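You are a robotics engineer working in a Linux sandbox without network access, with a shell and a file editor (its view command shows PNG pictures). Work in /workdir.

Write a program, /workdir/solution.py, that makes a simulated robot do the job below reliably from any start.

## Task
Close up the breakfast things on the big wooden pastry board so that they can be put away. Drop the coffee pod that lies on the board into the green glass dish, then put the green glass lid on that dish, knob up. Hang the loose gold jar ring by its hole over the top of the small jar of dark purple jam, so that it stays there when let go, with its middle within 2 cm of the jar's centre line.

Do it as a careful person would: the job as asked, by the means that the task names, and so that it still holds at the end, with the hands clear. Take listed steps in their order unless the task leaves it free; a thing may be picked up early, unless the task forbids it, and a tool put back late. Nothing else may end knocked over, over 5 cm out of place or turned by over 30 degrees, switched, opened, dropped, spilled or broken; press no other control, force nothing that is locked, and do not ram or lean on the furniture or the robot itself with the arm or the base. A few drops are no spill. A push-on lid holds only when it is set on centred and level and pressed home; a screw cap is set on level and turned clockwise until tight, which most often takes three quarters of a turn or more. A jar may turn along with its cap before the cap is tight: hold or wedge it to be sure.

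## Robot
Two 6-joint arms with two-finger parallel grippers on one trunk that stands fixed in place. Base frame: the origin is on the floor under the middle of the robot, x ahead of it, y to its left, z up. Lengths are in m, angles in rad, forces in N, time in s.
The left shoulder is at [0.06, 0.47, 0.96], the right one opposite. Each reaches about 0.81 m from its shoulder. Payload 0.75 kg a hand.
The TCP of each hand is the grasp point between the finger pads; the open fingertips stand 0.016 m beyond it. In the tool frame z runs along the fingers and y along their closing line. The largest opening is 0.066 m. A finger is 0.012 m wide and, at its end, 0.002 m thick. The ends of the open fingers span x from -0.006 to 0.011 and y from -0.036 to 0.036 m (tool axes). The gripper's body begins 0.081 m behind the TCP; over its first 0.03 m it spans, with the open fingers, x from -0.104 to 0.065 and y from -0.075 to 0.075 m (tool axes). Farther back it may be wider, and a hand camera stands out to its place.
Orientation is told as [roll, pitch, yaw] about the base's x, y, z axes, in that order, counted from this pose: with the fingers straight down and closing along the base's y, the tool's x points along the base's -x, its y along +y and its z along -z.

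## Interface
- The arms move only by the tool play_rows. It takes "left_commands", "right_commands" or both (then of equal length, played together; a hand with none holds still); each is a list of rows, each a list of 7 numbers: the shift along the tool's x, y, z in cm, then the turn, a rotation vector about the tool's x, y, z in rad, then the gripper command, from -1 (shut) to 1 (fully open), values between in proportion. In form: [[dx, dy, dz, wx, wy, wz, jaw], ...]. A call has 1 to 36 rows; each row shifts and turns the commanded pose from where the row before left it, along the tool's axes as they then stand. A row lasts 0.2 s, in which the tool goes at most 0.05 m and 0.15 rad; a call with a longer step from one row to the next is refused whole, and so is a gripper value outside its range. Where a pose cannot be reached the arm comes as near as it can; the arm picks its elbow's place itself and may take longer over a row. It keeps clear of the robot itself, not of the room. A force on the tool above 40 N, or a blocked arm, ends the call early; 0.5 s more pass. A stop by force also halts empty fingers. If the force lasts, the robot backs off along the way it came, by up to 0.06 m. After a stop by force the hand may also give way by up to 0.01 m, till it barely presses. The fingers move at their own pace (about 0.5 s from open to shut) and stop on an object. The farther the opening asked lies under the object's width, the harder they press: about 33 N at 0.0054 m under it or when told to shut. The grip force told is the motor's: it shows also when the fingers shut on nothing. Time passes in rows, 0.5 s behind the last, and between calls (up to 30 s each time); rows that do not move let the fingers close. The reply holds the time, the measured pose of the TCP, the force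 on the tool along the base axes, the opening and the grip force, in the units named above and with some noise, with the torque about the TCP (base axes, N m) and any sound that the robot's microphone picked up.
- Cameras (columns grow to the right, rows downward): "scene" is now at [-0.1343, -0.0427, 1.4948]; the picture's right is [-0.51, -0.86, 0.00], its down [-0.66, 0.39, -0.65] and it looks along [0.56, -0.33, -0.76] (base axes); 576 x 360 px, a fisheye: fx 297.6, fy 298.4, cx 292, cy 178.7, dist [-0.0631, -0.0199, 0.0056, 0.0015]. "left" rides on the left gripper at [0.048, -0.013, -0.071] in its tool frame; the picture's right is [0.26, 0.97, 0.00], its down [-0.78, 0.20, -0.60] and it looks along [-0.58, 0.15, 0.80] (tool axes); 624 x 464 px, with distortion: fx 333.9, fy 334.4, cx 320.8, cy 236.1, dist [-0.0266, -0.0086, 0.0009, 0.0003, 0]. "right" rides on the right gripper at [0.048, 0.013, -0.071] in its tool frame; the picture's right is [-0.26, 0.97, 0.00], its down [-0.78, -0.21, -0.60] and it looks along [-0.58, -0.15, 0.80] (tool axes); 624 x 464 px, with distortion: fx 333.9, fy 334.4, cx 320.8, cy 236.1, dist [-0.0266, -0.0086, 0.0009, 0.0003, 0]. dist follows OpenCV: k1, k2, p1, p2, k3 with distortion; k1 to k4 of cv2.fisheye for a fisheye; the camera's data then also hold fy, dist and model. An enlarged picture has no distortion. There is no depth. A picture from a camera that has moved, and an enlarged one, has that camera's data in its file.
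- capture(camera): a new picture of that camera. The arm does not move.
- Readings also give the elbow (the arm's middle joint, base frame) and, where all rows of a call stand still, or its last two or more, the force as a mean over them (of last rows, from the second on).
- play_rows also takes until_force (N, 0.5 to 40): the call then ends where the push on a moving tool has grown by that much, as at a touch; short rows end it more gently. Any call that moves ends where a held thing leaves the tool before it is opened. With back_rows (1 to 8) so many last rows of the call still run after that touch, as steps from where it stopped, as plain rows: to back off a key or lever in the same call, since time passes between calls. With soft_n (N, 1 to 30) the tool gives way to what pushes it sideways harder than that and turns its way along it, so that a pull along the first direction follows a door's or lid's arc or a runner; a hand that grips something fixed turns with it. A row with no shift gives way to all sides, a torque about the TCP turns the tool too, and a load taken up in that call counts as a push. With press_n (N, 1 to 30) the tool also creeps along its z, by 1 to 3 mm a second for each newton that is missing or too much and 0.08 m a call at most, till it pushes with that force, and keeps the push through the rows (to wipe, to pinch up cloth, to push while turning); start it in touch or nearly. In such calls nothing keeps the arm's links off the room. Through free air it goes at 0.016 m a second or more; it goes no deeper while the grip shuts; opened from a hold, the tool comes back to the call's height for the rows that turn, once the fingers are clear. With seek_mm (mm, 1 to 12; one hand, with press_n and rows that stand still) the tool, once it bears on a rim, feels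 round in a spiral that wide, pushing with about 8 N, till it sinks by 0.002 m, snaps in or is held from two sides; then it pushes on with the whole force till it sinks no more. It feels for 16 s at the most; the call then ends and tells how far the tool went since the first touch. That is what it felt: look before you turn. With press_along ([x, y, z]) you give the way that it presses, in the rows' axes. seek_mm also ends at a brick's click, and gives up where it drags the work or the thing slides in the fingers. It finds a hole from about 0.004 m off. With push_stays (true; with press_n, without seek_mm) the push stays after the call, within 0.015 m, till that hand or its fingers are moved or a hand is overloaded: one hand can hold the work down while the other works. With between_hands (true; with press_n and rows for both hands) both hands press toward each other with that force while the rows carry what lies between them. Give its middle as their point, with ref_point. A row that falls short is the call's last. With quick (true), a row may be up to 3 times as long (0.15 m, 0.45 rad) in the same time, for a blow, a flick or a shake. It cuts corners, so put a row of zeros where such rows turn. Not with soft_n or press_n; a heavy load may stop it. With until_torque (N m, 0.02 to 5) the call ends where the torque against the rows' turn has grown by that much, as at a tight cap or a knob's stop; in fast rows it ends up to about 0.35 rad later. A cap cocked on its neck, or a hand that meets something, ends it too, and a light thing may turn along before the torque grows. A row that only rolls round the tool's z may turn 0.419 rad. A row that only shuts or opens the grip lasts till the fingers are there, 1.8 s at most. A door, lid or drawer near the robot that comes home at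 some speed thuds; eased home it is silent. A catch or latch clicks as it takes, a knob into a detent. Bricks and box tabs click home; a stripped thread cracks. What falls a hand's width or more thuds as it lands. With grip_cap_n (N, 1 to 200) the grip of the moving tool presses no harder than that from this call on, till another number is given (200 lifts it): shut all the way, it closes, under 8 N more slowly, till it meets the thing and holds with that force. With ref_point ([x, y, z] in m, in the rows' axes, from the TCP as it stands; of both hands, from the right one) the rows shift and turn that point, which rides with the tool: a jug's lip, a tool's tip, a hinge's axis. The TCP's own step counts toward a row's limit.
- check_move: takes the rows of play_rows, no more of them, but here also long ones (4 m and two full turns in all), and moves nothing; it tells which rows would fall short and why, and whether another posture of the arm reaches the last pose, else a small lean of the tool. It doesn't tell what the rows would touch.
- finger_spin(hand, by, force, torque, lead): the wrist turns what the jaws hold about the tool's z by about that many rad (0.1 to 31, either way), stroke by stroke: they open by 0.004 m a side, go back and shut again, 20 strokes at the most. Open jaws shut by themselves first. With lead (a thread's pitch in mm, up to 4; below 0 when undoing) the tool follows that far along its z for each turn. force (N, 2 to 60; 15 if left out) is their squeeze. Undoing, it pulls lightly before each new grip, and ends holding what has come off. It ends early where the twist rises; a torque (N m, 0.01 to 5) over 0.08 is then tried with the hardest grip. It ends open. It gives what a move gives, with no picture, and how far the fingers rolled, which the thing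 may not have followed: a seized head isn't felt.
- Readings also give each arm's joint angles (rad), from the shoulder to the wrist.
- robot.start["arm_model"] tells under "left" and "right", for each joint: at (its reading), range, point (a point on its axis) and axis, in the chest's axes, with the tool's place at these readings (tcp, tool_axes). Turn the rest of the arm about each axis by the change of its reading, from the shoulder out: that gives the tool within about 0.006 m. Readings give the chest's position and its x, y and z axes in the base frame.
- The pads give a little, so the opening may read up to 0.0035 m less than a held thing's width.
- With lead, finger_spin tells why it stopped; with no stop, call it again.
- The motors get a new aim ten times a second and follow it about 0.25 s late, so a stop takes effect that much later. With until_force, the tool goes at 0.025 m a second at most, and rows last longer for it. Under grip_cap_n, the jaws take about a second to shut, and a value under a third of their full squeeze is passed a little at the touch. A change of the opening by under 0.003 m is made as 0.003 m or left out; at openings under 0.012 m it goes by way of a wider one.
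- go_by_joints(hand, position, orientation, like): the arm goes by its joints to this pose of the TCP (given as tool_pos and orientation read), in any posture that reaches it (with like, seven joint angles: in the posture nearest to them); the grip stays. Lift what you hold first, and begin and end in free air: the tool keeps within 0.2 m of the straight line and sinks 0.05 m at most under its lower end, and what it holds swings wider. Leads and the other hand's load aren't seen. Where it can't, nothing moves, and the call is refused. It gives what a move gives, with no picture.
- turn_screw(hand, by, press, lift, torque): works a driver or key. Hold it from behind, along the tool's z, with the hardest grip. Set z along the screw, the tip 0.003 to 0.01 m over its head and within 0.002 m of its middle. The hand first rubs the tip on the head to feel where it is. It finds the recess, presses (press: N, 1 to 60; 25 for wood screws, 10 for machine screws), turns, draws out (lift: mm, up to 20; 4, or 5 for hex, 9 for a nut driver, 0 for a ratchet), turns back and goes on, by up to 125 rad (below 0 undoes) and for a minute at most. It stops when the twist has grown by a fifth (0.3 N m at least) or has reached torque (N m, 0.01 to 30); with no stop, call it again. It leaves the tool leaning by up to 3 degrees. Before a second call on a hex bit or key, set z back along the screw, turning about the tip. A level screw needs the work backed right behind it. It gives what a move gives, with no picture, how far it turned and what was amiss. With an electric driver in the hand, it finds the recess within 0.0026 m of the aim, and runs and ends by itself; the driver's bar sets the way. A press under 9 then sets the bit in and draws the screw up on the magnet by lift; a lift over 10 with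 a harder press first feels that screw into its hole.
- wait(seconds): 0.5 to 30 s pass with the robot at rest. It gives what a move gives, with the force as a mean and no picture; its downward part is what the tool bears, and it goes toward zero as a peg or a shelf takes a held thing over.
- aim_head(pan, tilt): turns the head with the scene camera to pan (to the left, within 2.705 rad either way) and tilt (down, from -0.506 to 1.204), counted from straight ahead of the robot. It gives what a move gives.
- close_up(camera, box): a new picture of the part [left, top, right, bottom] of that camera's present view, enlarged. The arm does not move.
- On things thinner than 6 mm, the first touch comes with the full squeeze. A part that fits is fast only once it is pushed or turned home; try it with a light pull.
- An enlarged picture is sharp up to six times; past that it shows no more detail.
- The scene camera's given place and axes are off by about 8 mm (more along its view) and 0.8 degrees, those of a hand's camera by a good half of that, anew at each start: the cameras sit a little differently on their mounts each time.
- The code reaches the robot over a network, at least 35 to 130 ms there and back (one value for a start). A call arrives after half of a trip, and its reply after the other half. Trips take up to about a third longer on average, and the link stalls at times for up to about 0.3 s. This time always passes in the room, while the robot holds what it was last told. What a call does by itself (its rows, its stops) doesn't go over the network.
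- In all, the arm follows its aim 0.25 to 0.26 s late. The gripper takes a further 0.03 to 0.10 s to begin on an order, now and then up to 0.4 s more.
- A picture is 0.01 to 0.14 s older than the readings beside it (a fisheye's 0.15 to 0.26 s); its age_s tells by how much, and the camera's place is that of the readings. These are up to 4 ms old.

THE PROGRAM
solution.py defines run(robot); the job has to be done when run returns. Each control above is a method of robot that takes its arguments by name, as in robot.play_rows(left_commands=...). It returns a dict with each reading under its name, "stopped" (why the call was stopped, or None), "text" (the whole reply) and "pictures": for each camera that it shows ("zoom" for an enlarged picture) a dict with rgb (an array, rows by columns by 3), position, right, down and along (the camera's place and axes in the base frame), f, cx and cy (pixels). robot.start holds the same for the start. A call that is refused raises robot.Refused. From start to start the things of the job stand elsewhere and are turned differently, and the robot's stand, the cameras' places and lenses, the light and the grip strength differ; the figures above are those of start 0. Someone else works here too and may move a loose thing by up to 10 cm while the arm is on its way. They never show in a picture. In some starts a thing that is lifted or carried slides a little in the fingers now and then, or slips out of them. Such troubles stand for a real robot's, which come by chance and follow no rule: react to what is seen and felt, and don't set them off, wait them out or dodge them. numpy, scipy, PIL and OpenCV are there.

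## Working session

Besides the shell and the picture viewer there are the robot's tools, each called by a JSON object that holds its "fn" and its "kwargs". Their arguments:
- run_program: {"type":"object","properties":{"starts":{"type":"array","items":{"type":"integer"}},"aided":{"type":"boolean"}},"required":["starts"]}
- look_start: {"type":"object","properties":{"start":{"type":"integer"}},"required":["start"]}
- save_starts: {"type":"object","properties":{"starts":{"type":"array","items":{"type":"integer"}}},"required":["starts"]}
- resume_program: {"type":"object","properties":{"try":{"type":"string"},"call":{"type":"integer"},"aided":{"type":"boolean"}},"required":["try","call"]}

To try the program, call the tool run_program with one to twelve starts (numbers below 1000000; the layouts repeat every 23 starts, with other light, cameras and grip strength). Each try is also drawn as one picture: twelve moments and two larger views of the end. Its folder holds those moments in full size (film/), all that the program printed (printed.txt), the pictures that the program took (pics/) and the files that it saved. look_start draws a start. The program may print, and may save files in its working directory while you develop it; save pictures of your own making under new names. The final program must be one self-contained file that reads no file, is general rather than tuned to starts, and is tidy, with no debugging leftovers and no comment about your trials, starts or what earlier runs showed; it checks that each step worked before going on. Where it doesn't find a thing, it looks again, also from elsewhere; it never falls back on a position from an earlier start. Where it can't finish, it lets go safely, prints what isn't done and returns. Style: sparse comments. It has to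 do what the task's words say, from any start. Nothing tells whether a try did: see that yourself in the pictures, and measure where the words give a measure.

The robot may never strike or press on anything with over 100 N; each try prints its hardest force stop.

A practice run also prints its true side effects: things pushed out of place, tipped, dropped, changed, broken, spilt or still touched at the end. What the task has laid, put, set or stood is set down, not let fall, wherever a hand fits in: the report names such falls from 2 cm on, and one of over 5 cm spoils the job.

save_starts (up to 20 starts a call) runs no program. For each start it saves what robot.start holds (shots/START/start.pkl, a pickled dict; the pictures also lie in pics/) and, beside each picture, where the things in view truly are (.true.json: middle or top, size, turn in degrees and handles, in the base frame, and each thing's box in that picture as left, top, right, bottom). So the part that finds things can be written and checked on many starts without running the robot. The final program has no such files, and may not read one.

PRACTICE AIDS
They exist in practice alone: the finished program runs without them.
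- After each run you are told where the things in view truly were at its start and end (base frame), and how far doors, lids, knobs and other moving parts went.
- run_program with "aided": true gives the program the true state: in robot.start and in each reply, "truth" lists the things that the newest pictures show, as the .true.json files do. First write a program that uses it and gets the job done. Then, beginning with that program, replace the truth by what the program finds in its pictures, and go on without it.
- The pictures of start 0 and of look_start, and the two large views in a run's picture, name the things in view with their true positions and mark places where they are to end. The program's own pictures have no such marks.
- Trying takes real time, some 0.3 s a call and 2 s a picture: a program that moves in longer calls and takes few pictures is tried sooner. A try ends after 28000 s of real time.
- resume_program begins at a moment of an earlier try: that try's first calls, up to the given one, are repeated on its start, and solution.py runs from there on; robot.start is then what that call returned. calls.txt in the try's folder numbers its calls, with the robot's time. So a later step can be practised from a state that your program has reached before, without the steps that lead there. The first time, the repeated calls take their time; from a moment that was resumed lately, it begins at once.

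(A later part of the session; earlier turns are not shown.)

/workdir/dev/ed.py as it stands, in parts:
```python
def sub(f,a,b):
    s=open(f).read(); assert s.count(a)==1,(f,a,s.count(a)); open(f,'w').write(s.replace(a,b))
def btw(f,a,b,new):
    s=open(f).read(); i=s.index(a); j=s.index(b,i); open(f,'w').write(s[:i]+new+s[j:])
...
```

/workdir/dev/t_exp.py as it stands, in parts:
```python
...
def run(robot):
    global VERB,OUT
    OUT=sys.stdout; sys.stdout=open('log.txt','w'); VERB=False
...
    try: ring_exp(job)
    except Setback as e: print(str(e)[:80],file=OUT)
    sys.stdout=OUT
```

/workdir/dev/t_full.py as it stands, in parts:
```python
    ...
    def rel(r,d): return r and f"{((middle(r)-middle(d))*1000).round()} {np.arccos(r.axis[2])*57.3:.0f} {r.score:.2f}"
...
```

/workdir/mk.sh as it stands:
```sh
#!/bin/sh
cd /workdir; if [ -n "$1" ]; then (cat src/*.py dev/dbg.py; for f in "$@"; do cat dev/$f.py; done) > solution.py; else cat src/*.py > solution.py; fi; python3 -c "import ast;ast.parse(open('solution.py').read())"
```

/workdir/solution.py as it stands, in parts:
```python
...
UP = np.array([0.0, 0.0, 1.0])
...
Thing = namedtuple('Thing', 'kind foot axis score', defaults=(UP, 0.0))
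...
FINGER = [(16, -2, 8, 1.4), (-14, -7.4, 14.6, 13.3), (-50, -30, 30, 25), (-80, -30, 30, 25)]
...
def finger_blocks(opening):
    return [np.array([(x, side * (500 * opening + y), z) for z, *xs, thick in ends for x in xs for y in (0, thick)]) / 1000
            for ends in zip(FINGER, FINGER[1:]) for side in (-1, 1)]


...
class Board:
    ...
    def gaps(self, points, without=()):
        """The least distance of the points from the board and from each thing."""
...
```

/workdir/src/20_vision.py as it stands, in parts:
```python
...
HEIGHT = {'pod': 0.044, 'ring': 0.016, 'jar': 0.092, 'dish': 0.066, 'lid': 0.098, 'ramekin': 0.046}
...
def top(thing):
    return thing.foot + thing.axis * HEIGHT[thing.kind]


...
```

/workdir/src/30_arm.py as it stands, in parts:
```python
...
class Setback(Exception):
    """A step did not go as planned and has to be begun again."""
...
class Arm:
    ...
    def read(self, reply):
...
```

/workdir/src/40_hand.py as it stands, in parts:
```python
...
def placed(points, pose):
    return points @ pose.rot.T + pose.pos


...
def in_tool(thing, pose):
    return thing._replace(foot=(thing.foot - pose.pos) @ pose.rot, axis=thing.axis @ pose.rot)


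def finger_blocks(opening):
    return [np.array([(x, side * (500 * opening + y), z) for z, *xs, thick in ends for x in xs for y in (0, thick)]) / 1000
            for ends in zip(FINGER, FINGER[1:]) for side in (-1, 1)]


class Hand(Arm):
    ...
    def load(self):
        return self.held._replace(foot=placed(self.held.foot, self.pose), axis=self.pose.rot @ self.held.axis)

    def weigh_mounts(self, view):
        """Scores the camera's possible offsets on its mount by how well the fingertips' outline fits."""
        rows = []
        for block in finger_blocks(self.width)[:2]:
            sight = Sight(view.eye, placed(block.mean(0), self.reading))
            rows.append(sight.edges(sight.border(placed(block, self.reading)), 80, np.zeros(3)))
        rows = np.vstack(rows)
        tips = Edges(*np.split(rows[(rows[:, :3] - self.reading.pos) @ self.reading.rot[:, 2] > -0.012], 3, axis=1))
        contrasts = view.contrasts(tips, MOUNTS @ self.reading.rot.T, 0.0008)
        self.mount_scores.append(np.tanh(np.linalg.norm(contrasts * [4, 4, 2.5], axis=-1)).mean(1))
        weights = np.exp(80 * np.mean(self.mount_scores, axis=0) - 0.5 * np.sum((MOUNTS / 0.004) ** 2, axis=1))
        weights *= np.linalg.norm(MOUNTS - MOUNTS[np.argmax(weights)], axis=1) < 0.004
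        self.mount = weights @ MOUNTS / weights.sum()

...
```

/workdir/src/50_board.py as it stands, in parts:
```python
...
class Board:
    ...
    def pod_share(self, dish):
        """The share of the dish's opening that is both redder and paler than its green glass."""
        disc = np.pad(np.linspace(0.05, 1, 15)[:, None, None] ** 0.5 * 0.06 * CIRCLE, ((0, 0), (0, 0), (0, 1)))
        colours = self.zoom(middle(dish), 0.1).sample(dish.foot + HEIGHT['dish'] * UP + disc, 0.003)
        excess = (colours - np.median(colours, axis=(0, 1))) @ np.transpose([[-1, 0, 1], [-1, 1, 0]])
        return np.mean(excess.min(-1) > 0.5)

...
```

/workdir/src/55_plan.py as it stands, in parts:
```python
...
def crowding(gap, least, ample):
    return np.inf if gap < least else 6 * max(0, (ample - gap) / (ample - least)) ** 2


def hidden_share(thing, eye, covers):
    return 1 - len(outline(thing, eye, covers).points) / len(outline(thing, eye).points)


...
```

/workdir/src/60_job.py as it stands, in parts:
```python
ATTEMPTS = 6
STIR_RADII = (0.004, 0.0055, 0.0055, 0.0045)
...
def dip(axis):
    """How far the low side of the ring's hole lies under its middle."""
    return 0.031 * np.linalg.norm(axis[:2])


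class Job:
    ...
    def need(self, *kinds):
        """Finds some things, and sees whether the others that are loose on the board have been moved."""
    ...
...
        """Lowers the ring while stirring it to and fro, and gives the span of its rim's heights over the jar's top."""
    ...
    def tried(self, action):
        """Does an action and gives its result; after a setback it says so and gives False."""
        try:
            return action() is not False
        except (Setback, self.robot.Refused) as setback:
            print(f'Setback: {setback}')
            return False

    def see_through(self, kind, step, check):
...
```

```bash
cd /workdir; cat src/50_board.py src/55_plan.py src/60_job.py
```

```text
WORKSPACE = np.array([0.52, 0.0, 0.93])
RESTING = (0.02, 0.02, 0.0002, 0.005)
SHOULDER = 0.062
HEAD_AIMS = [(0.0, 0.75), (0.3, 0.6), (-0.3, 0.9)]
SURE = {'dish': 0.55, 'lid': 0.38, 'pod': 0.48, 'ring': 0.56, 'jar': 0.52, 'ramekin': 0.38}

# What the gripper keeps clear of: tubes (inner radius, outer radius, top) in mm.
TUBES = {
    'dish': [(62, 74, 66), (50, 74, 30), (-99, 74, 10)],
    'lid': [(-99, 71, 16), (-99, 66, 32), (-99, 53, 45), (-99, 33, 53), (-99, 14, 98)],
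    'pod': [(-99, 25, 46)],
    'jar': [(-99, 35, 72), (-99, 31, 92)],
    'ring': [(29, 36, 16)],
    'ramekin': [(-99, 43, 46)],
}


def apart(a, b):
    return np.linalg.norm((middle(a) - middle(b))[:2])


def freedom(thing):
    """How far the fit of a thing at rest may go from the guess."""
    return RESTING if abs(thing.axis[2]) > 0.999 else (0.02, 0.02, 0.001, 0.1)


def convincing(view, thing, covers=()):
    """Whether a fit is good enough; a jar also has to be dark below its band, which a ring is not."""
    if thing.kind == 'jar':
        edges = outline(thing, view.eye, covers)
        jam = Edges(*(e[edges.points[:, 2] < thing.foot[2] + 0.06] for e in edges))
        if len(jam.points) > 12 and np.tanh(view.contrasts(jam, np.zeros((1, 3)), 0.007) @ DARK).mean() < 0.35:
            return False
    return thing.score > SURE[thing.kind]


class Board:
    """What the scene camera knows of the things, in its own frame."""

    def __init__(self, robot):
        self.robot = robot
        self.things = {}
        self.level = WORKSPACE[2]
        self.wide = None

    def aim(self, pan, tilt):
        self.robot.aim_head(pan=pan, tilt=tilt)
        self.robot.wait(seconds=0.5)
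        self.wide = View(self.robot.capture(camera='scene')['pictures']['scene'])

    def zoom(self, spot, radius):
        return View(self.robot.close_up(camera='scene', box=self.wide.box(spot, radius))['pictures']['zoom'])

    def candidates(self, view, guess, give):
        """Likely places of a thing, best first, leaving out those where another thing is known to be."""
        others = [t for t in self.things.values() if t.kind != guess.kind]
        found = [view.refine(c, give) for c in view.search_level(guess, (0.24, 0.4), count=5)]
        free = [f for f in found if all(apart(f, t) > 0.7 * (RADIUS[f.kind] + RADIUS[t.kind]) for t in others)]
        return sorted(free, key=lambda f: -f.score)

    def survey(self):
        """Finds the things on the board, and its height from their sizes in the pictures."""
        views = {}
        overview = self.zoom(WORKSPACE, 0.4)
        for kind in SHAPES:
            if kind in self.things:
                continue
            for guess in self.candidates(overview, Thing(kind, WORKSPACE), (0.02, 0.02, 0.01, 0.005))[:3]:
                views[kind] = self.zoom(middle(guess), 0.1)
                thing = views[kind].track(guess, 0.01, (0.03, 0.03, 0.03, 0.005))
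                if convincing(views[kind], thing):
                    self.things[kind] = thing
                    break
        heights = [t.foot[2] for t in self.things.values() if t.kind != 'dish']
        self.level = np.median(heights or [self.level])
        for kind in views.keys() & self.things.keys():
            ray = self.things[kind].foot - views[kind].eye
            foot = views[kind].eye + ray * (self.level - views[kind].eye[2]) / ray[2]
            self.things[kind] = views[kind].refine(Thing(kind, foot), RESTING)

    def hiding(self, thing, eye, but=None):
        """The solids of the things that may stand between an eye and a thing."""
        def distance(t):
            return np.linalg.norm((middle(t) - eye)[:2])

        return [cloud for other in self.things.values() for cloud in solids(other)
                if other.kind not in (thing.kind, but) and distance(other) < distance(thing) + 0.03]

    def confirm(self, guess):
        view = self.zoom(middle(guess), 0.1)
        covers = self.hiding(guess, view.eye)
        thing = view.refine(guess, freedom(guess), covers)
        if convincing(view, thing, covers):
            self.things[thing.kind] = thing
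        return self.things.get(thing.kind) is thing

    def search(self, view, kind):
        """Likely places of a thing anywhere on the board, in any way that it can lie."""
        lying = [unit(np.append(a, 0.16)) for a in CIRCLE[::4]]
        centre = np.append(WORKSPACE[:2], self.level + HEIGHT[kind] / 2)
        guesses = [centred(kind, centre, axis) for axis in [UP] + ([-UP] + lying if kind == 'pod' else [])]
        return sorted((f for g in guesses for f in self.candidates(view, g, freedom(g))), key=lambda f: -f.score)

    def find(self, kind):
        """Looks for a thing where it was, then all over the board."""
        if kind in self.things and self.confirm(self.things[kind]):
            return True
        return any(map(self.confirm, self.search(self.zoom(WORKSPACE, 0.4), kind)[:4]))

    def expect(self, kind, covers):
        """Makes sure that a thing has not been moved, as far as it can be seen past the covers."""
        thing = self.things[kind]
        covers = covers + self.hiding(thing, self.wide.eye)
        if len(outline(thing, self.wide.eye, covers).points) > 32:
            seen = self.zoom(middle(thing), 0.1).refine(thing, freedom(thing), covers)
            if seen.score < 0.5 * SURE[kind] or apart(seen, thing) > 0.005:
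                raise Setback(f'the {kind} has been moved')

    def follow(self, kind, covers):
        """Notes where a thing has been nudged to."""
        thing = self.things[kind]
        view = self.zoom(middle(thing), 0.1)
        covers = covers + self.hiding(thing, view.eye, 'ring')
        seen = view.refine(view.search_level(thing, (0, 0), covers, 1)[0], RESTING, covers)
        if seen.score > 0.8 * SURE[kind]:
            self.things[kind] = seen._replace(axis=thing.axis)
        return self.things[kind]

    def lookalikes(self, thing, bias=0):
        """The solids against which a thing's outline does not show."""
        return [solid(self.things['jar'], 'band') + bias] if thing.kind == 'ring' else []

    def pod_share(self, dish):
        """The share of the dish's opening that is both redder and paler than its green glass."""
        disc = np.pad(np.linspace(0.05, 1, 15)[:, None, None] ** 0.5 * 0.06 * CIRCLE, ((0, 0), (0, 0), (0, 1)))
        colours = self.zoom(middle(dish), 0.1).sample(dish.foot + HEIGHT['dish'] * UP + disc, 0.003)
        excess = (colours - np.median(colours, axis=(0, 1))) @ np.transpose([[-1, 0, 1], [-1, 1, 0]])
        return np.mean(excess.min(-1) > 0.5)

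    def lid_over(self, dish):
        """The lid as it lies on the dish, or None."""
        guess = Thing('lid', dish.foot + HEIGHT['dish'] * UP)
        view = self.zoom(middle(guess), 0.1)
        lid = view.track(guess, 0.02, (0.02, 0.02, 0.002, 0.1), solids(dish))
        return lid if lid.score > SURE['lid'] else None

    def ring_over(self, jar):
        """The ring on the jar, or None: down on its shoulder, or on its top, the lower and farther aside the more it leans."""
        view, covers = self.zoom(top(jar), 0.1), [solid(jar, 'band')]
        leans = [np.append(lean, 0) for lean in lattice(0.7, 0.7, 0.175) if np.linalg.norm(lean) < 0.8]
        hanging = [centred('ring', top(jar) + 0.006 * UP + 0.013 * (lean - np.linalg.norm(lean) * UP),
                           turn(np.cross(UP, lean)) @ UP) for lean in leans]
        shifts = lattice(0.004, 0.004, 0.002) @ across(unit(top(jar) - view.eye))
        fits = [view.refine(view.best_shifts(guesses, shifts, 0.002, covers, 1)[0], (0.002, 0.002, 0.002, 0.05),
                            covers, (3, 2, 2)) for guesses in (hanging, [Thing('ring', jar.foot + SHOULDER * UP)])]
        self.fits = fits
        ring = max(fits, key=lambda fit: fit.score)
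        return ring if ring.score > 0.45 else None

    def gaps(self, points, without=()):
        """The least distance of the points from the board and from each thing."""
        gaps = {'board': points[:, 2].min() - self.level}
        for kind, thing in self.things.items():
            if kind not in without:
                inner, outer, height = np.array(TUBES[kind]).T[..., None] / 1000
                radial = np.hypot(*(points[:, :2] - middle(thing)[:2]).T)
                beside = np.maximum(radial - outer, inner - radial)
                above = points[:, 2] - middle(thing)[2] + HEIGHT[kind] / 2 - height
                corner = (beside > 0) & (above > 0)
                gaps[kind] = np.where(corner, np.hypot(beside, above), np.maximum(beside, above)).min()
        return gaps


REACH = 0.575
TILTS = np.radians(np.arange(25, 77, 3))
SWERVES = np.arange(-8, 9) * 0.12

# The TCP's height above a thing's foot and its shift aside, the openings before and after, and a good hold.
Grip = namedtuple('Grip', 'height aside opening release force widths')
GRIPS = {
    'pod': Grip(0.034, 0.0, OPEN, 0.058, 12, (0.034, 0.056)),
    'lid': Grip(0.074, 0.0, OPEN, 0.05, 200, (0.014, 0.030)),
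    'ring': Grip(0.0245, 0.032, 0.028, 0.028, 200, (0.0008, 0.010)),
}


def cheapest(options, extra, purpose):
    """The option with the least sum of its own cost and the extra cost, which is dear to work out."""
    best, choice = np.inf, None
    for cost, option in sorted(options, key=lambda o: o[0]):
        if cost >= best:
            break
        total = cost + extra(option)
        if total < best:
            best, choice = total, option
    if choice is None:
        raise Setback(f'there is no room to {purpose}')
    return choice


def crowding(gap, least, ample):
    return np.inf if gap < least else 6 * max(0, (ample - gap) / (ample - least)) ** 2


def hidden_share(thing, eye, covers):
    return 1 - len(outline(thing, eye, covers).points) / len(outline(thing, eye).points)


def stances(hand, spot):
    """Tool axes from which a hand can work at a spot, each with its tilt and a cost for turning aside."""
    straight = np.arctan2(*(spot - hand.shoulder)[1::-1])
    return [(tilt, 1.5 * swerve ** 2, facing(tilt, straight + swerve)) for tilt in TILTS for swerve in SWERVES]


def strain(hand, pose):
    """Cost of a pose near the end of the arm's reach or with a nearly straight wrist."""
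    wrist = hand.wrist(moved(pose, hand.bias))
    distance = np.linalg.norm(wrist)
    if not 0.25 < distance < 0.6:
        return np.inf
    forearm = turn(unit(np.cross(UP, wrist)) * np.arccos(distance / 0.606)) @ wrist / distance
    bend = np.arccos(forearm @ pose.rot[:, 2])
    stretch = max(0, (distance - 0.545) / 0.025) ** 2 + max(0, (distance - REACH) / 0.003) ** 2
    return stretch + 30 * max(0, 0.45 - bend) ** 2


def within_reach(hand, pose):
    wrist = hand.wrist(pose)
    excess = np.hypot(*wrist[:2]) - np.sqrt(max(REACH ** 2 - wrist[2] ** 2, 0))
    return Pose(pose.pos - max(excess, 0) * unit(wrist * [1, 1, 0]), pose.rot)


def ahead(rot):
    return unit(rot[:, 2] * [1, 1, 0])


def grasp_pose(thing, rot, side):
    grip = GRIPS[thing.kind]
    rise = (grip.height - HEIGHT[thing.kind] / 2) * thing.axis * thing.axis[2]
    return Pose(middle(thing) + rise + side * grip.aside * rot[:, 1], rot)


def bringing(held, centre, rot):
    """The pose that puts the middle of a held thing at a spot."""
    return Pose(centre - rot @ middle(held), rot)


def choose_grasp(board, hands, thing, goal, stiffness):
    """The hand, tool axes and side for taking a thing to a goal; stiffness is the cost of tilting it on the way."""
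    grip, options = GRIPS[thing.kind], []
    for hand in hands:
        for side in (1, -1) if grip.aside else (1,):
            onward = dict.fromkeys(TILTS, np.inf)
            for tilt, cost, rot in stances(hand, goal):
                there = grasp_pose(centred(thing.kind, goal, UP), rot, side)
                onward[tilt] = min(onward[tilt], cost + strain(hand, there))
            for tilt, cost, rot in stances(hand, thing.foot):
                cost += strain(hand, raised(grasp_pose(thing, rot, side), 0.015)) + 8 * (tilt - 0.6) ** 2
                cost += min(c + stiffness * (t - tilt) ** 2 for t, c in onward.items())
                cost += 30 * (thing.axis @ rot[:, 1] * (thing.axis @ np.cross(UP, rot[:, 1]))) ** 2
                options.append((cost + (side * hand.shoulder[1] < 0 < grip.aside), (hand, rot, side)))

    def closeness(option):
        hand, rot, side = option
        pose, cloud = grasp_pose(thing, rot, side), hand.cloud(grip.opening)
        gaps = board.gaps(np.vstack([placed(cloud, backed(pose, d)) for d in (0, 0.02, 0.045, 0.075)]))
        own = min(gaps.pop('board'), gaps.pop(thing.kind))
        return crowding(own, 0.0, 0.004) + crowding(min(gaps.values(), default=1), 0.002, 0.018)

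    return cheapest(options, closeness, f'take the {thing.kind}')


def choose_delivery(board, hand, held, spots, stiffness, hover, without=()):
    """The spot, out of (cost, spot) pairs, and the tool axes for letting a held thing go."""
    options = []
    for _, cost, rot in stances(hand, spots[0][1]):
        cost += stiffness * np.sum((rot @ held.axis - UP) ** 2)
        options += [(cost + price + strain(hand, raised(bringing(held, spot, rot), 0.01)), (spot, rot))
                    for price, spot in spots]
    cloud = hand.cloud(GRIPS[held.kind].release)

    def closeness(option):
        pose = bringing(held, *option)
        cost = crowding(min(board.gaps(placed(cloud, pose), without).values()), 0.004, 0.012)
        if cost < np.inf:
            load = centred(held.kind, option[0] + hover * UP, pose.rot @ held.axis)
            covers = [placed(block, raised(pose, hover)) for block in hand.blocks(GRIPS[held.kind].widths[0])]
            cost += 10 * hidden_share(load, board.wide.eye, covers) ** 2
        return cost

    spot, rot = cheapest(options, closeness, f'let go of the {held.kind}')
    if stiffness > 50:
        lean, side = np.cross(rot @ held.axis, UP), np.cross(UP, ahead(rot))
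        rot = turn(lean @ ahead(rot) * ahead(rot) + np.clip(lean @ side, -0.027, 0.027) * side) @ rot
    return spot, rot


def choose_post(board, hand, thing):
    """A pose from which a hand's camera sees a thing past the others, square to the scene camera's view."""
    options, spot, cloud = [], top(thing), hand.cloud(OPEN)
    for x, y in lattice(0.21, 0.06, 0.03) + [spot[0] - 0.06, spot[1] + 0.34 * np.sign(hand.shoulder[1])]:
        for z in (1.11, 1.14, 1.17):
            pose = Pose(np.array([x, y, z]), facing(0.8, np.arctan2(spot[1] - y, spot[0] - x)))
            slant = unit(spot - pose.pos) @ unit(spot - board.wide.eye)
            options.append((strain(hand, pose) + 4 * slant ** 2, pose))

    def hindrance(pose):
        eye = placed(hand.blocks(OPEN)[-1].mean(0), pose)
        covers = [cover + margin for cover in board.hiding(thing, eye) for margin in ([0.01, 0, 0], [-0.01, 0, 0])]
        ring = Thing('ring', spot - 0.01 * UP)
        return 10 * hidden_share(ring, eye, covers) + crowding(min(board.gaps(placed(cloud, pose)).values()), 0.02, 0.04)

    return cheapest(options, hindrance, f'watch the {thing.kind}')

ATTEMPTS = 6
STIR_RADII = (0.004, 0.0055, 0.0055, 0.0045)
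STIR = np.array([(np.cos(2.75 * i), np.sin(2.75 * i), 0) for i in range(27)] + [(0, 0, 0)])


def dip(axis):
    """How far the low side of the ring's hole lies under its middle."""
    return 0.031 * np.linalg.norm(axis[:2])


class Job:
    def __init__(self, robot):
        self.robot = robot
        self.board = Board(robot)
        self.hands = [Hand(robot, 'left'), Hand(robot, 'right')]
        self.placed = set()
        self.origin = None

    def prepare(self):
        for hand in self.hands:
            hand.swing(hand.home)
            hand.grip(OPEN)
            hand.look()
        for pan, tilt in HEAD_AIMS:
            self.board.aim(pan, tilt)
            self.board.survey()
            if len(self.board.things) == len(SHAPES):
                break

    def need(self, *kinds):
        """Finds some things, and sees whether the others that are loose on the board have been moved."""
        for kind in self.board.things.keys() - self.placed - set(kinds):
            self.board.find(kind)
        for kind in kinds:
            if not (self.board.find(kind) or any(self.look_out(hand, kind) for hand in self.hands)):
                raise Setback(f'the {kind} was not found')
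        return [self.board.things[kind] for kind in kinds]

    def look_out(self, hand, kind):
        """Looks for a thing from the side of the board, with a hand's camera."""
        side = np.sign(hand.shoulder[1])
        hand.glide([Pose(np.array([0.45, 0.35 * side, 1.15]), facing(0.3, -side))], 0.03)
        hand.look()
        guesses = self.board.search(hand.zoom(WORKSPACE, 0.4), kind)[:4]
        views = [hand.zoom(middle(guess), 0.1) for guess in guesses]
        fits = [view.track(guess, 0.04, (0.03, 0.03, 0.03, 0.05)) for view, guess in zip(views, guesses)]
        fits = [fit for view, fit in zip(views, fits) if convincing(view, fit)]
        hand.glide([hand.home], 0.03)
        if fits:
            best = max(fits, key=lambda fit: fit.score)
            ray = middle(best) - views[0].eye
            centre = views[0].eye + ray * (self.board.level + HEIGHT[kind] / 2 - views[0].eye[2]) / ray[2]
            self.board.things[kind] = centred(kind, centre, UP if best.axis[2] > 0.95 else best.axis)
            self.board.follow(kind, [])
        return bool(fits)

    def travel(self, hand, goal):
        """Goes up, across and down, as low as is clear of the things."""
        cloud = np.vstack([hand.cloud(hand.width)] + (solids(hand.held) if hand.held else []))
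        start, goal = hand.pose, within_reach(hand, goal)
        for height in np.arange(min(start.pos[2], goal.pos[2]), 1.25, 0.01):
            ends = [within_reach(hand, raised(p, max(0, height - p.pos[2]))) for p in (start, goal)]
            if all(min(self.board.gaps(placed(cloud, p) - hand.bias).values()) > 0.015
                   for p in between(*ends, 0.015)):
                break
        hand.doubt = hand.doubt + np.eye(3) * min(0.03 * np.linalg.norm(goal.pos - start.pos), 0.008) ** 2
        hand.glide(ends, 0.025)
        hand.settle(goal, 0.003)

    def retreat(self, hand):
        """Puts back what a hand still holds and takes it home."""
        if hand.holds():
            self.travel(hand, raised(self.origin, 0.015))
            self.set_down(hand, self.origin, 0.003)
        if hand.held:
            self.let_go(hand)
        hand.glide([backed(raised(hand.pose, 0.025), 0.025)], 0.006)
        hand.glide([within_reach(hand, raised(hand.pose, hand.home.pos[2] - hand.pose.pos[2])), hand.home], 0.03)
        hand.swing(hand.home)
        hand.grip(OPEN)

    def sight(self, hand, guess, spread):
        """Finds a thing with the hand's camera and ties the hand's frame to it."""
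        view = hand.look()
        thing = view.track(guess, spread, (0.015, 0.015, 0.015, 0.04 if spread > 0.02 else 0.01), hand.finger_covers())
        if thing.score < 0.75 * SURE[guess.kind]:
            raise Setback(f'the {guess.kind} is not where it was')
        if guess.axis[2] > 0.99:
            thing = hand.straighten(thing)
        hand.tie(middle(thing) - middle(self.board.things[thing.kind]), middle(thing) - view.eye, 0.002)
        return thing

    def pick(self, thing, goal, stiffness):
        """Takes up a thing so that it can be brought to a goal, and gives the hand."""
        grip = GRIPS[thing.kind]
        hand, rot, side = choose_grasp(self.board, self.hands, thing, goal, stiffness)
        self.travel(hand, moved(backed(grasp_pose(thing, rot, side), 0.075), hand.bias))
        self.board.expect(thing.kind, hand.scene_covers())
        thing = self.sight(hand, shifted(thing, hand.bias), 0.03)
        hand.grip(grip.opening)
        for distance in (0.04, 0.015):
            hand.settle(backed(grasp_pose(thing, rot, side), distance), 0.002)
            thing = self.sight(hand, thing, 0.009)
        hand.settle(grasp_pose(thing, rot, side))
        hand.grip(0.0, grip_cap_n=grip.force)
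        if thing.kind == 'ring' and hand.width > 0.0035:
            # The thin wall sits askew between the pads; a little farther back it turns flat against them.
            hand.grip(grip.opening)
            thing = shifted(thing, -0.01 * ahead(rot))
            hand.settle(grasp_pose(thing, rot, side))
            hand.grip(0.0)
        hand.held, self.origin = in_tool(thing, hand.pose), hand.pose
        if not hand.holds():
            raise Setback(f'the fingers missed the {thing.kind}')
        taken = self.board.things.pop(thing.kind)
        nearest = min(self.board.things.values(), key=lambda t: apart(t, taken) - RADIUS[t.kind])
        away = unit((taken.foot - nearest.foot) * [1, 1, 0])
        hand.glide([moved(hand.pose, 0.02 * UP + 0.005 * away)], 0.005)
        self.check_hold(hand)
        return hand

    def check_hold(self, hand):
        """Makes sure that the load is still in the fingers, and notes how it sits there."""
        load = hand.load()
        if not hand.holds():
            raise Setback(f'the {load.kind} slipped out of the fingers')
        covers = hand.finger_covers() + self.board.lookalikes(load, hand.bias)
        seen = hand.look().track(load, 0.009, (0.005, 0.005, 0.005, 0.1), covers)
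        if seen.score > 0.75 * SURE[load.kind]:
            hand.held = in_tool(seen, hand.pose)

    def watch(self, hand, thing):
        """Turns a free hand's camera on a thing from the side, and ties the hand's frame to the thing's top."""
        self.travel(hand, choose_post(self.board, hand, thing))
        hand.look()
        view = hand.zoom(top(thing), 0.16)
        covers = self.board.hiding(thing, view.eye)
        shifts = lattice(0.05, 0.05, 0.002) @ across(unit(top(thing) - view.eye))
        hand.bias = hand.bias + view.best_shifts([thing], shifts, 0.003, covers, 1)[0].foot - thing.foot
        for _ in range(2):
            seen = hand.zoom(top(thing), 0.1).track(thing, 0.006, (0.015, 0.015, 0.015, 0.04), covers)
            if seen.score < 0.85 * SURE[thing.kind]:
                raise Setback(f'the {thing.kind} cannot be seen from the side')
            hand.bias = top(hand.straighten(shifted(seen, hand.bias))) - top(thing)

    def spot_load(self, hand, cameras, spread):
        """Ties the hand's frame to the scene camera's by the load, and gives the load as the cameras see it."""
        hand.doubt, axis = hand.doubt + np.eye(3) * (spread / 2) ** 2, 0.1 * hand.load().axis
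        for camera in cameras:
            guess = shifted(hand.load(), -hand.bias)
            view = camera.zoom(middle(guess), 0.1)
            distance = np.linalg.norm(middle(guess) - view.eye)
            covers = [c for c in hand.scene_covers() if np.linalg.norm(c - view.eye, axis=1).min() < distance]
            if guess.kind == 'ring':
                covers += self.board.hiding(guess, view.eye, 'jar') + self.board.lookalikes(guess)
            seen = view.track(guess, spread, (spread, spread, spread, 0.07), covers)
            if seen.score > 0.85 * SURE[guess.kind]:
                hand.tie(middle(hand.load()) - middle(seen), middle(seen) - view.eye, 0.0025 / seen.score ** 2)
                axis = axis + seen.axis
        return centred(hand.held.kind, middle(hand.load()) - hand.bias, unit(axis))

    def bring(self, hand, target, spots, stiffness, hover, without=()):
        """Carries the load to just above the best of some spots on a target, and gives the pose that puts it there."""
        for _ in range(3):
            held = hand.held
            spot, rot = choose_delivery(self.board, hand, held, spots, stiffness, hover, without)
            self.travel(hand, bringing(held, spot + hand.bias + hover * UP, rot))
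            self.check_hold(hand)
            if held.axis @ hand.held.axis > np.cos(0.07):
                break
        self.spot_load(hand, [self.board], 0.015)
        self.board.expect(target, hand.scene_covers() + solids(shifted(hand.load(), -hand.bias)))
        return bringing(hand.held, spot + hand.bias, rot)

    def set_down(self, hand, pose, press):
        hand.settle(raised(pose, 0.007))
        hand.glide([raised(pose, -press)], 0.003, learn=False)

    def let_go(self, hand):
        kind, hand.held = hand.held.kind, None
        hand.grip(GRIPS[kind].release, grip_cap_n=200)

    def pod_into_dish(self):
        dish, pod = self.need('dish', 'pod')
        lowest = dish.foot + (0.012 + HEIGHT['pod'] / 2) * UP
        stiffness = 20 * (pod.axis[2] > 0.9)
        hand = self.pick(pod, lowest + 0.035 * UP, stiffness)
        back = unit((hand.shoulder - dish.foot) * [1, 1, 0])
        spots = [(250 * drop + 30 * near, lowest + drop * UP + near * back)
                 for drop in np.arange(10) * 0.004 for near in (0, 0.012, 0.024)]
        hand.settle(self.bring(hand, 'dish', spots, stiffness, 0.04), 0.003)
        self.let_go(hand)

    def lid_onto_dish(self):
        dish, lid = self.need('dish', 'lid')
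        spot = dish.foot + (HEIGHT['dish'] + HEIGHT['lid'] / 2) * UP
        hand = self.pick(lid, spot + 0.015 * UP, 300)
        self.set_down(hand, self.bring(hand, 'dish', [(0, spot)], 300, 0.02), 0.007)
        self.let_go(hand)

    def ring_onto_jar(self):
        """The ring's hole barely takes the jar's top, so the free hand watches from the side as well."""
        jar, ring = self.need('jar', 'ring')
        spot = top(jar) + HEIGHT['ring'] / 2 * UP
        hand = self.pick(ring, spot + 0.04 * UP, 150)
        free = next(other for other in self.hands if other is not hand)
        cameras = [self.board, free] if self.tried(lambda: self.watch(free, jar)) else [self.board]
        rot = self.bring(hand, 'jar', [(0, spot)], 300, 0.035, ['jar']).rot
        if (rot @ hand.held.axis)[2] < np.cos(0.25):
            raise Setback('the ring sits askew in the fingers')
        for tries, radius in enumerate(STIR_RADII, 1):
            lowest, highest = self.seat(hand, top(jar), radius, cameras)
            if (highest if tries < len(STIR_RADII) else lowest) < -0.0025:
                return self.shake_off(hand)
            hand.glide([raised(hand.pose, 0.012 - lowest)], 0.003, learn=False)
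            self.check_hold(hand)
            jar = self.board.follow('jar', hand.scene_covers() + solids(shifted(hand.load(), -hand.bias)))
        raise Setback('the ring does not go over the jar')

    def seat(self, hand, spot, radius, cameras):
        """Lowers the ring while stirring it to and fro, and gives the span of its rim's heights over the jar's top."""
        def at(height, aside=0):
            return Pose(spot + hand.bias + height * UP + aside - rot @ hand.held.foot, rot)

        for hover, spread in ((0.012, 0.012), (0.005, 0.005)):
            rot = hand.level(self.spot_load(hand, cameras, spread))
            while np.linalg.norm(hand.wrist(at(0))) > REACH + 0.007 and dip(rot @ hand.held.axis) < 0.008:
                rot = turn(0.01 * np.cross(ahead(rot), UP)) @ rot
            hand.settle(at(hover + dip(rot @ hand.held.axis)), 0.003)
        room = np.min((finger_blocks(hand.width)[0] - hand.held.foot) @ hand.held.axis)
        heights = np.linspace(0.002 + dip(rot @ hand.held.axis), -np.clip(room - 0.001, 0.004, 0.006), len(STIR))
        strokes = list(map(at, heights, radius * STIR))
        for first in range(0, len(strokes), 7):
            hand.glide(strokes[first:first + 7], 0.0015, learn=False, fine=True)
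        hand.relax()
        ring = self.spot_load(hand, cameras, 0.005)
        return (ring.foot - spot)[2] + np.array([-1, 1]) * dip(ring.axis)

    def shake_off(self, hand):
        """Lets the ring go, rocking the fingers as they rise, since one may be pinched between ring and jar."""
        self.let_go(hand)
        pos, rot = hand.pose
        hand.glide([Pose(pos + 0.001 * i * UP, turn(0.12 * way * rot[:, 1]) @ rot)
                    for i, way in enumerate([1, -1, 1, -1, 1, -1, 0], 1)], 0.004, learn=False)

    def pod_is_in(self):
        return self.board.pod_share(*self.need('dish')) > 0.06

    def lid_is_on(self):
        dish = self.board.things['dish']
        lid = self.board.lid_over(dish)
        if lid:
            self.board.things['lid'] = lid
        return bool(lid) and apart(lid, dish) < 0.008 and lid.axis[2] > np.cos(0.12)

    def ring_is_on(self):
        jar = self.board.follow('jar', [])
        ring = self.board.ring_over(jar)
        return bool(ring) and apart(ring, jar) < 0.02

    def tried(self, action):
        """Does an action and gives its result; after a setback it says so and gives False."""
        try:
            return action() is not False
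        except (Setback, self.robot.Refused) as setback:
            print(f'Setback: {setback}')
            return False

    def see_through(self, kind, step, check):
        for _ in range(ATTEMPTS):
            self.tried(step)
            for hand in self.hands:
                for _ in range(3):
                    if np.linalg.norm(hand.pose.pos - hand.home.pos) > 0.04:
                        self.tried(lambda: self.retreat(hand))
            if self.tried(lambda: bool(check())):
                self.placed |= {kind, 'dish'} if kind == 'lid' else {kind}
                return True
        return False


def run(robot):
    job = Job(robot)
    steps = [('pod', job.pod_into_dish, job.pod_is_in),
             ('lid', job.lid_onto_dish, job.lid_is_on),
             ('ring', job.ring_onto_jar, job.ring_is_on)]
    job.tried(job.prepare)
    while steps and job.see_through(*steps[0]):
        steps.pop(0)
    print('Not done: ' + ', '.join(step.__name__.replace('_', ' ') for _, step, _ in steps) if steps else 'Done.')
```

```bash
cd /workdir; cat dev/dbg.py dev/t_full.py; ls; ls -d runs/* 2>/dev/null | tail -5; grep -rho "room [0-9.]*" --include=log.txt . | awk '{print $2}' | sort -n | uniq -c | awk '{printf "%s:%s ", $2, $1}'
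```

```text
np.set_printoptions(precision=1,suppress=True,linewidth=200)
NAMES={'pod':'coffee pod','ring':'jar ring','jar':'preserve jar','dish':'candy dish','lid':'candy dish lid'}
TR={}; REC=[]; NCALL=[0]
class Spy:
    def __init__(s,r): s._r=r; s.start=r.start; s.Refused=r.Refused
    def __getattr__(s,n):
        f=getattr(s._r,n)
        def g(**kw):
            NCALL[0]+=1; r=f(**kw)
            for t in r.get('truth') or []: TR[t['name']]=t
            for sd in('left','right'):
                if sd+'_commands' in kw and np.linalg.norm(r[sd+'_force'])>28: print('      F',NCALL[0],sd,r[sd+'_force'],r[sd+'_tool_pos'],r[sd+'_orientation'],r[sd+'_joint angles'])
            if r.get('stopped'): print('  !!',NCALL[0],n,r['stopped'][:90])
            return r
        return g
def tr(k):
    t=TR.get(NAMES.get(k)); return None if t is None else np.array(t['centre'])
def desc(t): return f"{t.kind} mid={middle(t)*1000} ax={t.axis[:2]*57.3} sc={t.score:.2f}"+('' if tr(t.kind) is None else f" err={(middle(t)-tr(t.kind))*1000} ttilt={TR[NAMES[t.kind]]['tilt']}")
def ang(R): return np.array([np.arccos(-R[2,2]),np.arctan2(R[1,2],R[0,2])])*57.3
_track=View.track
def track(self,guess,spread,give,covers=()):
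    t=_track(self,guess,spread,give,covers)
    REC.append(dict(rgb=self.rgb,pic={k:v for k,v in self.__dict__.items() if k not in('layers','rgb')},guess=tuple(guess),found=tuple(t),covers=list(covers),spread=spread,give=give,truth=TR.get(NAMES.get(t.kind))))
    if VERB: print('   ',len(REC)-1,'hand ' if self.dist is not None else 'scene',desc(t),'d',(middle(t)-middle(guess))*1000)
    return t
View.track=track; VERB=True
def dump():
    import pickle; pickle.dump(REC,open('rec.pkl','wb'))
import sys
_run=run
def wrap(cls,name,after):
    f=getattr(cls,name)
    def g(self,*a,**k):
        r=f(self,*a,**k); after(self,r,*a); return r
    setattr(cls,name,g)
def instrument(out):
    S={}
    def say(*a):
        for f in (out,sys.stdout): print(*a,file=f)
    lg=Job.let_go; pk=Job.pick; tri=Job.tried; ex=Board.expect
    def let_go(self,hand):
        k=hand.held.kind; to={'pod':'dish','lid':'dish','ring':'jar'}[k]
        if TR:
            self.board.zoom(middle(hand.load())-hand.bias,0.1); S[k]=f"{k} {ang(hand.pose.rot).round()} {((tr(k)-tr(to))*1000).round()} {TR[NAMES[k]]['tilt']}"
        print('LETGO',NCALL[0],k,S.get(k),hand.width); lg(self,hand)
    def pick(self,thing,*a):
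        print('PICK',thing.kind,NCALL[0]); hand=pk(self,thing,*a); print('  w',hand.side,ang(hand.pose.rot),hand.width,'held',middle(hand.held)*1000,'bias',hand.bias*1000,'lean',rotvec(hand.lean)*57.3); return hand
    def tried(self,action):
        def a():
            try: return action()
            except (Setback,self.robot.Refused) as e: print('SB',NCALL[0],str(e)[:110],file=out); raise
        return tri(self,a)
    Job.let_go=let_go; Job.pick=pick; Job.tried=tried
    def res(k,to,extra):
        if k!='ring': return
        s=f"{S.pop(k,k)} -> {((tr(k)-tr(to))*1000).round()} {TR[NAMES[k]]['tilt']}" if TR else k
        print(s,'|',extra)
    wrap(Board,'pod_share',lambda s,r,d: res('pod','dish',f'{r:.2f}'))
    def rel(r,d): return r and f"{((middle(r)-middle(d))*1000).round()} {np.arccos(r.axis[2])*57.3:.0f} {r.score:.2f}"
    wrap(Board,'lid_over',lambda s,r,d: res('lid','dish',rel(r,d)))
    wrap(Board,'ring_over',lambda s,r,d: say('END',TR and f"{((tr('ring')-tr('jar'))*1000).round()} {TR['jar ring']['tilt']}",'|',' / '.join(rel(f,d) for f in s.fits)))
    def sl(s,r,h,c,sp):
        if h.held.kind=='ring' and TR and sp<0.006:
            e=(r.foot-top(s.board.things['jar']))*1000; t=(tr('ring')-tr('jar'))*1000-[2,1,54]
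            print('%d,%d,%d|%d e %.0f,%.0f,%.1f|%.0f'%(*t.round(),TR['jar ring']['tilt'],*e,np.arccos(r.axis[2])*57.3),end='  ',file=out)
    wrap(Job,'spot_load',sl); wrap(Job,'seat',lambda s,r,h,*a: print(r*1000,'w%.1f el%.2f'%(h.width*1000,h.joints[2]),file=out))
    def sv(s,r):
        global VERB; VERB=True
        for t in s.things.values(): print(desc(t))
    wrap(Board,'survey',sv)
    def expect(self,kind,covers):
        th=self.things[kind]; rf=View.refine; n=len(outline(th,self.wide.eye,covers).points)
        def refine(v,*a,**k):
            r=rf(v,*a,**k); print('   expect',n,desc(r),(middle(r)-middle(th))*1000); return r
        View.refine=refine
        try: ex(self,kind,covers)
        finally: View.refine=rf
    Board.expect=expect
    trc=Arm.trace
    def trace(s,p,stride,learn,fine):
        j=s.joints; trc(s,p,stride,learn,fine)
        if s.held and s.held.kind=='ring': print('     glide',NCALL[0],difference(p[-1],s.pose)[:3]*1000,'dj',(s.joints-j)[1:5]*1000,'lead',s.present_lead()[1:5]*1000,'L',s.leads(s.pose)[:,1:3].T.ravel()*1000,'el %.2f'%s.joints[2])
    Arm.trace=trace
    zm=Board.zoom
    def zoom(self,spot,radius):
        v=zm(self,spot,radius); ZOOMS.append(dict(call=NCALL[0],rgb=v.rgb,pic={k:x for k,x in v.__dict__.items() if k not in('layers','rgb')},things={k:tuple(t) for k,t in self.things.items()},level=self.level,truth=dict(TR))); return v
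    Board.zoom=zoom
ZOOMS=[]
def run(robot):
    global VERB
    out=sys.stdout; sys.stdout=open('log.txt','w'); VERB=False
    instrument(out)
    try: _run(Spy(robot))
    finally:
        dump(); import pickle; pickle.dump(ZOOMS,open('zooms.pkl','wb')); sys.stdout.close(); sys.stdout=out; print(open('log.txt').read().splitlines()[-1])
dev
mk.sh
pics
runs
shots
solution.py
src
start0
tab.py
runs/063_start42
runs/063_start88
runs/064_start11
runs/064_start13
runs/064_start40
:16 7.2:2 7.4:7 7.5:21 7.6:7 7.9:8 8.8:2 9.3:7 9.4:3 9.8:1 10.1:1 10.5:10 10.9:14 11.1:7 11.3:7 14.3:1 
```

```bash
cd /workdir; cp -r src /tmp/src_bak4; cat dev/t_exp.py; cat dev/ed.py; python3 - <<'E'
exec(open('/workdir/dev/ed.py').read())
sub(J,"""STIR_RADII = (0.004, 0.0055, 0.0055, 0.0045)
STIR = np.array([(np.cos(2.75 * i), np.sin(2.75 * i), 0) for i in range(27)] + [(0, 0, 0)])""",
"""SEATINGS = 4
STIR = 0.004 * np.array([(np.cos(2.75 * i), np.sin(2.75 * i), 0) for i in range(27)] + [(0, 0, 0)])""")
sub(J,"""        for tries, radius in enumerate(STIR_RADII, 1):
            lowest, highest = self.seat(hand, top(jar), radius, cameras)
            if (highest if tries < len(STIR_RADII) else lowest) < -0.0025:""",
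"""        for tries_left in reversed(range(SEATINGS)):
            lowest, highest = self.seat(hand, top(jar), cameras)
            if (highest if tries_left else lowest) < -0.0025:""")
sub(J,"def seat(self, hand, spot, radius, cameras):","def seat(self, hand, spot, cameras):")
sub(J,"""        room = np.min((finger_blocks(hand.width)[0] - hand.held.foot) @ hand.held.axis)
        heights = np.linspace(0.002 + dip(rot @ hand.held.axis), -np.clip(room - 0.001, 0.004, 0.006), len(STIR))
        strokes = list(map(at, heights, radius * STIR))""",
"""        depth = np.clip(hand.overhang() - 0.001, 0.004, 0.006)
        strokes = list(map(at, np.linspace(0.002 + dip(rot @ hand.held.axis), -depth, len(STIR)), STIR))""")
sub(J,"""            hand.held = in_tool(seen, hand.pose)

    def watch""","""            hand.held = in_tool(seen, hand.pose)
        if hand.overhang() > HEIGHT[load.kind] - 0.0035:
            raise Setback(f'the {load.kind} has slid to the ends of the fingers')

    def watch""")
sub(H,"""    def weigh_mounts""","""    def overhang(self):
        \"\"\"How far the load reaches down past the fingertips.\"\"\"
        return np.min((finger_blocks(self.width)[0] - self.held.foot) @ self.held.axis)

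    def weigh_mounts""")
sub(J,"""        for _ in range(ATTEMPTS):
            self.tried(step)
""","""        if kind in self.placed and self.tried(check):
            return True
        self.placed.discard(kind)
        for _ in range(ATTEMPTS):
            self.tried(step)
""")
sub(J,"if self.tried(lambda: bool(check())):","if self.tried(check):")
sub(J,"return self.board.pod_share(*self.need('dish')) > 0.06","return self.board.pod_share(*self.need('dish')) > 0.06")
btw(J,"    def tried(self, action):","    def see_through",'''    def tried(self, action):
        """Does an action or a check and tells whether it went well; a setback is printed."""
        try:
            return action() in (None, True)
        except (Setback, self.robot.Refused) as setback:
            print(f'Setback: {setback}')
            return False

''')
s=open(J).read()
i=s.index("def run(robot):")
s=s[:i]+'''def run(robot):
    job = Job(robot)
    pod = 'pod', job.pod_into_dish, job.pod_is_in
    lid = 'lid', job.lid_onto_dish, job.lid_is_on
    ring = 'ring', job.ring_onto_jar, job.ring_is_on
    job.tried(job.prepare)
    # The lid is checked once more at the end, since the work on the ring is done right beside it.
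    for step in (pod, lid, ring, lid):
        if not job.see_through(*step):
            break
    undone = [step.__name__.replace('_', ' ') for kind, step, _ in (pod, lid, ring) if kind not in job.placed]
    print('Not done: ' + ', '.join(undone) if undone else 'Done.')
'''
open(J,'w').write(s)
E
grep -n "def tried" -A22 src/60_job.py
```

```text
import sys
def ring_exp(self):
    jar, ring = self.need('jar', 'ring')
    spot = top(jar) + HEIGHT['ring'] / 2 * UP
    hand = self.pick(ring, spot + 0.04 * UP, 150)
    free = next(other for other in self.hands if other is not hand)
    cameras = [self.board, free] if self.tried(lambda: self.watch(free, jar)) else [self.board]
    self.bring(hand, 'jar', [(0, spot)], 300, 0.035, ['jar'])
    for radius in (0.004,)*6:
        j0=tr('jar')
        lowest, highest = self.seat(hand, top(jar), radius, cameras)
        t=(tr('ring')-tr('jar'))*1000-[2,0,54]
        print('r%d %d,%d,%d|%d h%.0f j%d'%(radius*1000,*t.round(),TR['jar ring']['tilt'],highest*1000,np.linalg.norm(tr('jar')-j0)*1000),end='; ',file=OUT)
        print('RESULT',t,highest*1000)
        hand.glide([raised(hand.pose, 0.012 - lowest)], 0.003, learn=False)
        self.check_hold(hand)
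        jar = self.board.follow('jar', hand.scene_covers() + solids(shifted(hand.load(), -hand.bias)))
        if (hand.pose.rot@hand.held.axis)[2]<np.cos(0.2): break
_trc=Arm.trace
def _trace(s,p,stride,learn,fine):
    j=s.joints; _trc(s,p,stride,learn,fine)
    if s.held and s.held.kind=='ring' and JOB:
        JOB[0].board.zoom(middle(s.load())-s.bias,0.1); j_=JOB[0].board.things['jar']
        print('F' if fine else 'c','err',difference(p[-1],s.pose)[:3]*1000,'est',(s.load().foot-s.bias-top(j_))*1000,'tru',(tr('ring')-tr('jar'))*1000-[2,0,54],TR['jar ring']['tilt'],'jar',tr('jar')*1000,TR['preserve jar']['tilt'],'lead',s.present_lead()[:5]*1000,'L',s.leads(s.pose)[:,1:3].T.ravel()*1000,'room %.1f'%(1000*np.min((finger_blocks(s.width)[0] - s.held.foot) @ s.held.axis)))
Arm.trace=_trace; JOB=[]
def run(robot):
    global VERB,OUT
    OUT=sys.stdout; sys.stdout=open('log.txt','w'); VERB=False
    job=Job(Spy(robot)); job.prepare(); JOB.append(job)
    try: ring_exp(job)
    except Setback as e: print(str(e)[:80],file=OUT)
    sys.stdout=OUT
def sub(f,a,b):
    s=open(f).read(); assert s.count(a)==1,(f,a,s.count(a)); open(f,'w').write(s.replace(a,b))
def btw(f,a,b,new):
    s=open(f).read(); i=s.index(a); j=s.index(b,i); open(f,'w').write(s[:i]+new+s[j:])
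V,A,H,B,P,J=['/workdir/src/%s.py'%n for n in('20_vision','30_arm','40_hand','50_board','55_plan','60_job')]
262:    def tried(self, action):
263-        """Does an action or a check and tells whether it went well; a setback is printed."""
264-        try:
265-            return action() in (None, True)
266-        except (Setback, self.robot.Refused) as setback:
267-            print(f'Setback: {setback}')
268-            return False
269-
270-    def see_through(self, kind, step, check):
271-        if kind in self.placed and self.tried(check):
272-            return True
273-        self.placed.discard(kind)
274-        for _ in range(ATTEMPTS):
275-            self.tried(step)
276-            for hand in self.hands:
277-                for _ in range(3):
278-                    if np.linalg.norm(hand.pose.pos - hand.home.pos) > 0.04:
279-                        self.tried(lambda: self.retreat(hand))
280-            if self.tried(check):
281-                self.placed |= {kind, 'dish'} if kind == 'lid' else {kind}
282-                return True
283-        return False
284-
```

```bash
cd /workdir; python3 - <<'E'
exec(open('/workdir/dev/ed.py').read())
sub(B,"        self.fits = fits\n","")
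sub('/workdir/dev/t_full.py',"' / '.join(rel(f,d) for f in s.fits)","rel(r,d)") if "s.fits" in open('/workdir/dev/t_full.py').read() else sub('/workdir/dev/dbg.py',"' / '.join(rel(f,d) for f in s.fits)","rel(r,d)")
sub(B,'''"""The ring on the jar, or None: down on its shoulder, or on its top, the lower and farther aside the more it leans."""''','''"""The ring on the jar, or None. It lies on the jar's shoulder, or hangs aslant from the jar's top."""''')
sub(H,'''    return [np.array([(x, side * (500 * opening + y), z) for z, *xs, thick in ends for x in xs for y in (0, thick)]) / 1000
            for ends in zip(FINGER, FINGER[1:]) for side in (-1, 1)]''','''    corners = [np.array([(x, 500 * opening + y, z) for z, *xs, thick in ends for x in xs for y in (0, thick)]) / 1000
               for ends in zip(FINGER, FINGER[1:])]
    return [block * [1, side, 1] for block in corners for side in (-1, 1)]''')
sub(P,'''        ring = Thing('ring', spot - 0.01 * UP)
        return 10 * hidden_share(ring, eye, covers) + crowding(min(board.gaps(placed(cloud, pose)).values()), 0.02, 0.04)''','''        gap = min(board.gaps(placed(cloud, pose)).values())
        return 10 * hidden_share(Thing('ring', spot - 0.01 * UP), eye, covers) + crowding(gap, 0.02, 0.04)''')
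E
tail -c 200 src/55_plan.py | od -c | tail -3; head -c 30 src/60_job.py | od -c; ./mk.sh; awk 'length>120{print FILENAME": "FNR": "length}' solution.py; python3 -m pyflakes solution.py 2>&1 | head; wc solution.py
```

```text
0000260   t   c   h       t   h   e       {   t   h   i   n   g   .   k
0000300   i   n   d   }   '   )  \n  \n
0000310
0000000   A   T   T   E   M   P   T   S       =       6  \n   S   E   A
0000020   T   I   N   G   S       =       4  \n   S   T   I   R
0000036
python3.13: No module named pyflakes
 1155  6597 55897 solution.py
```

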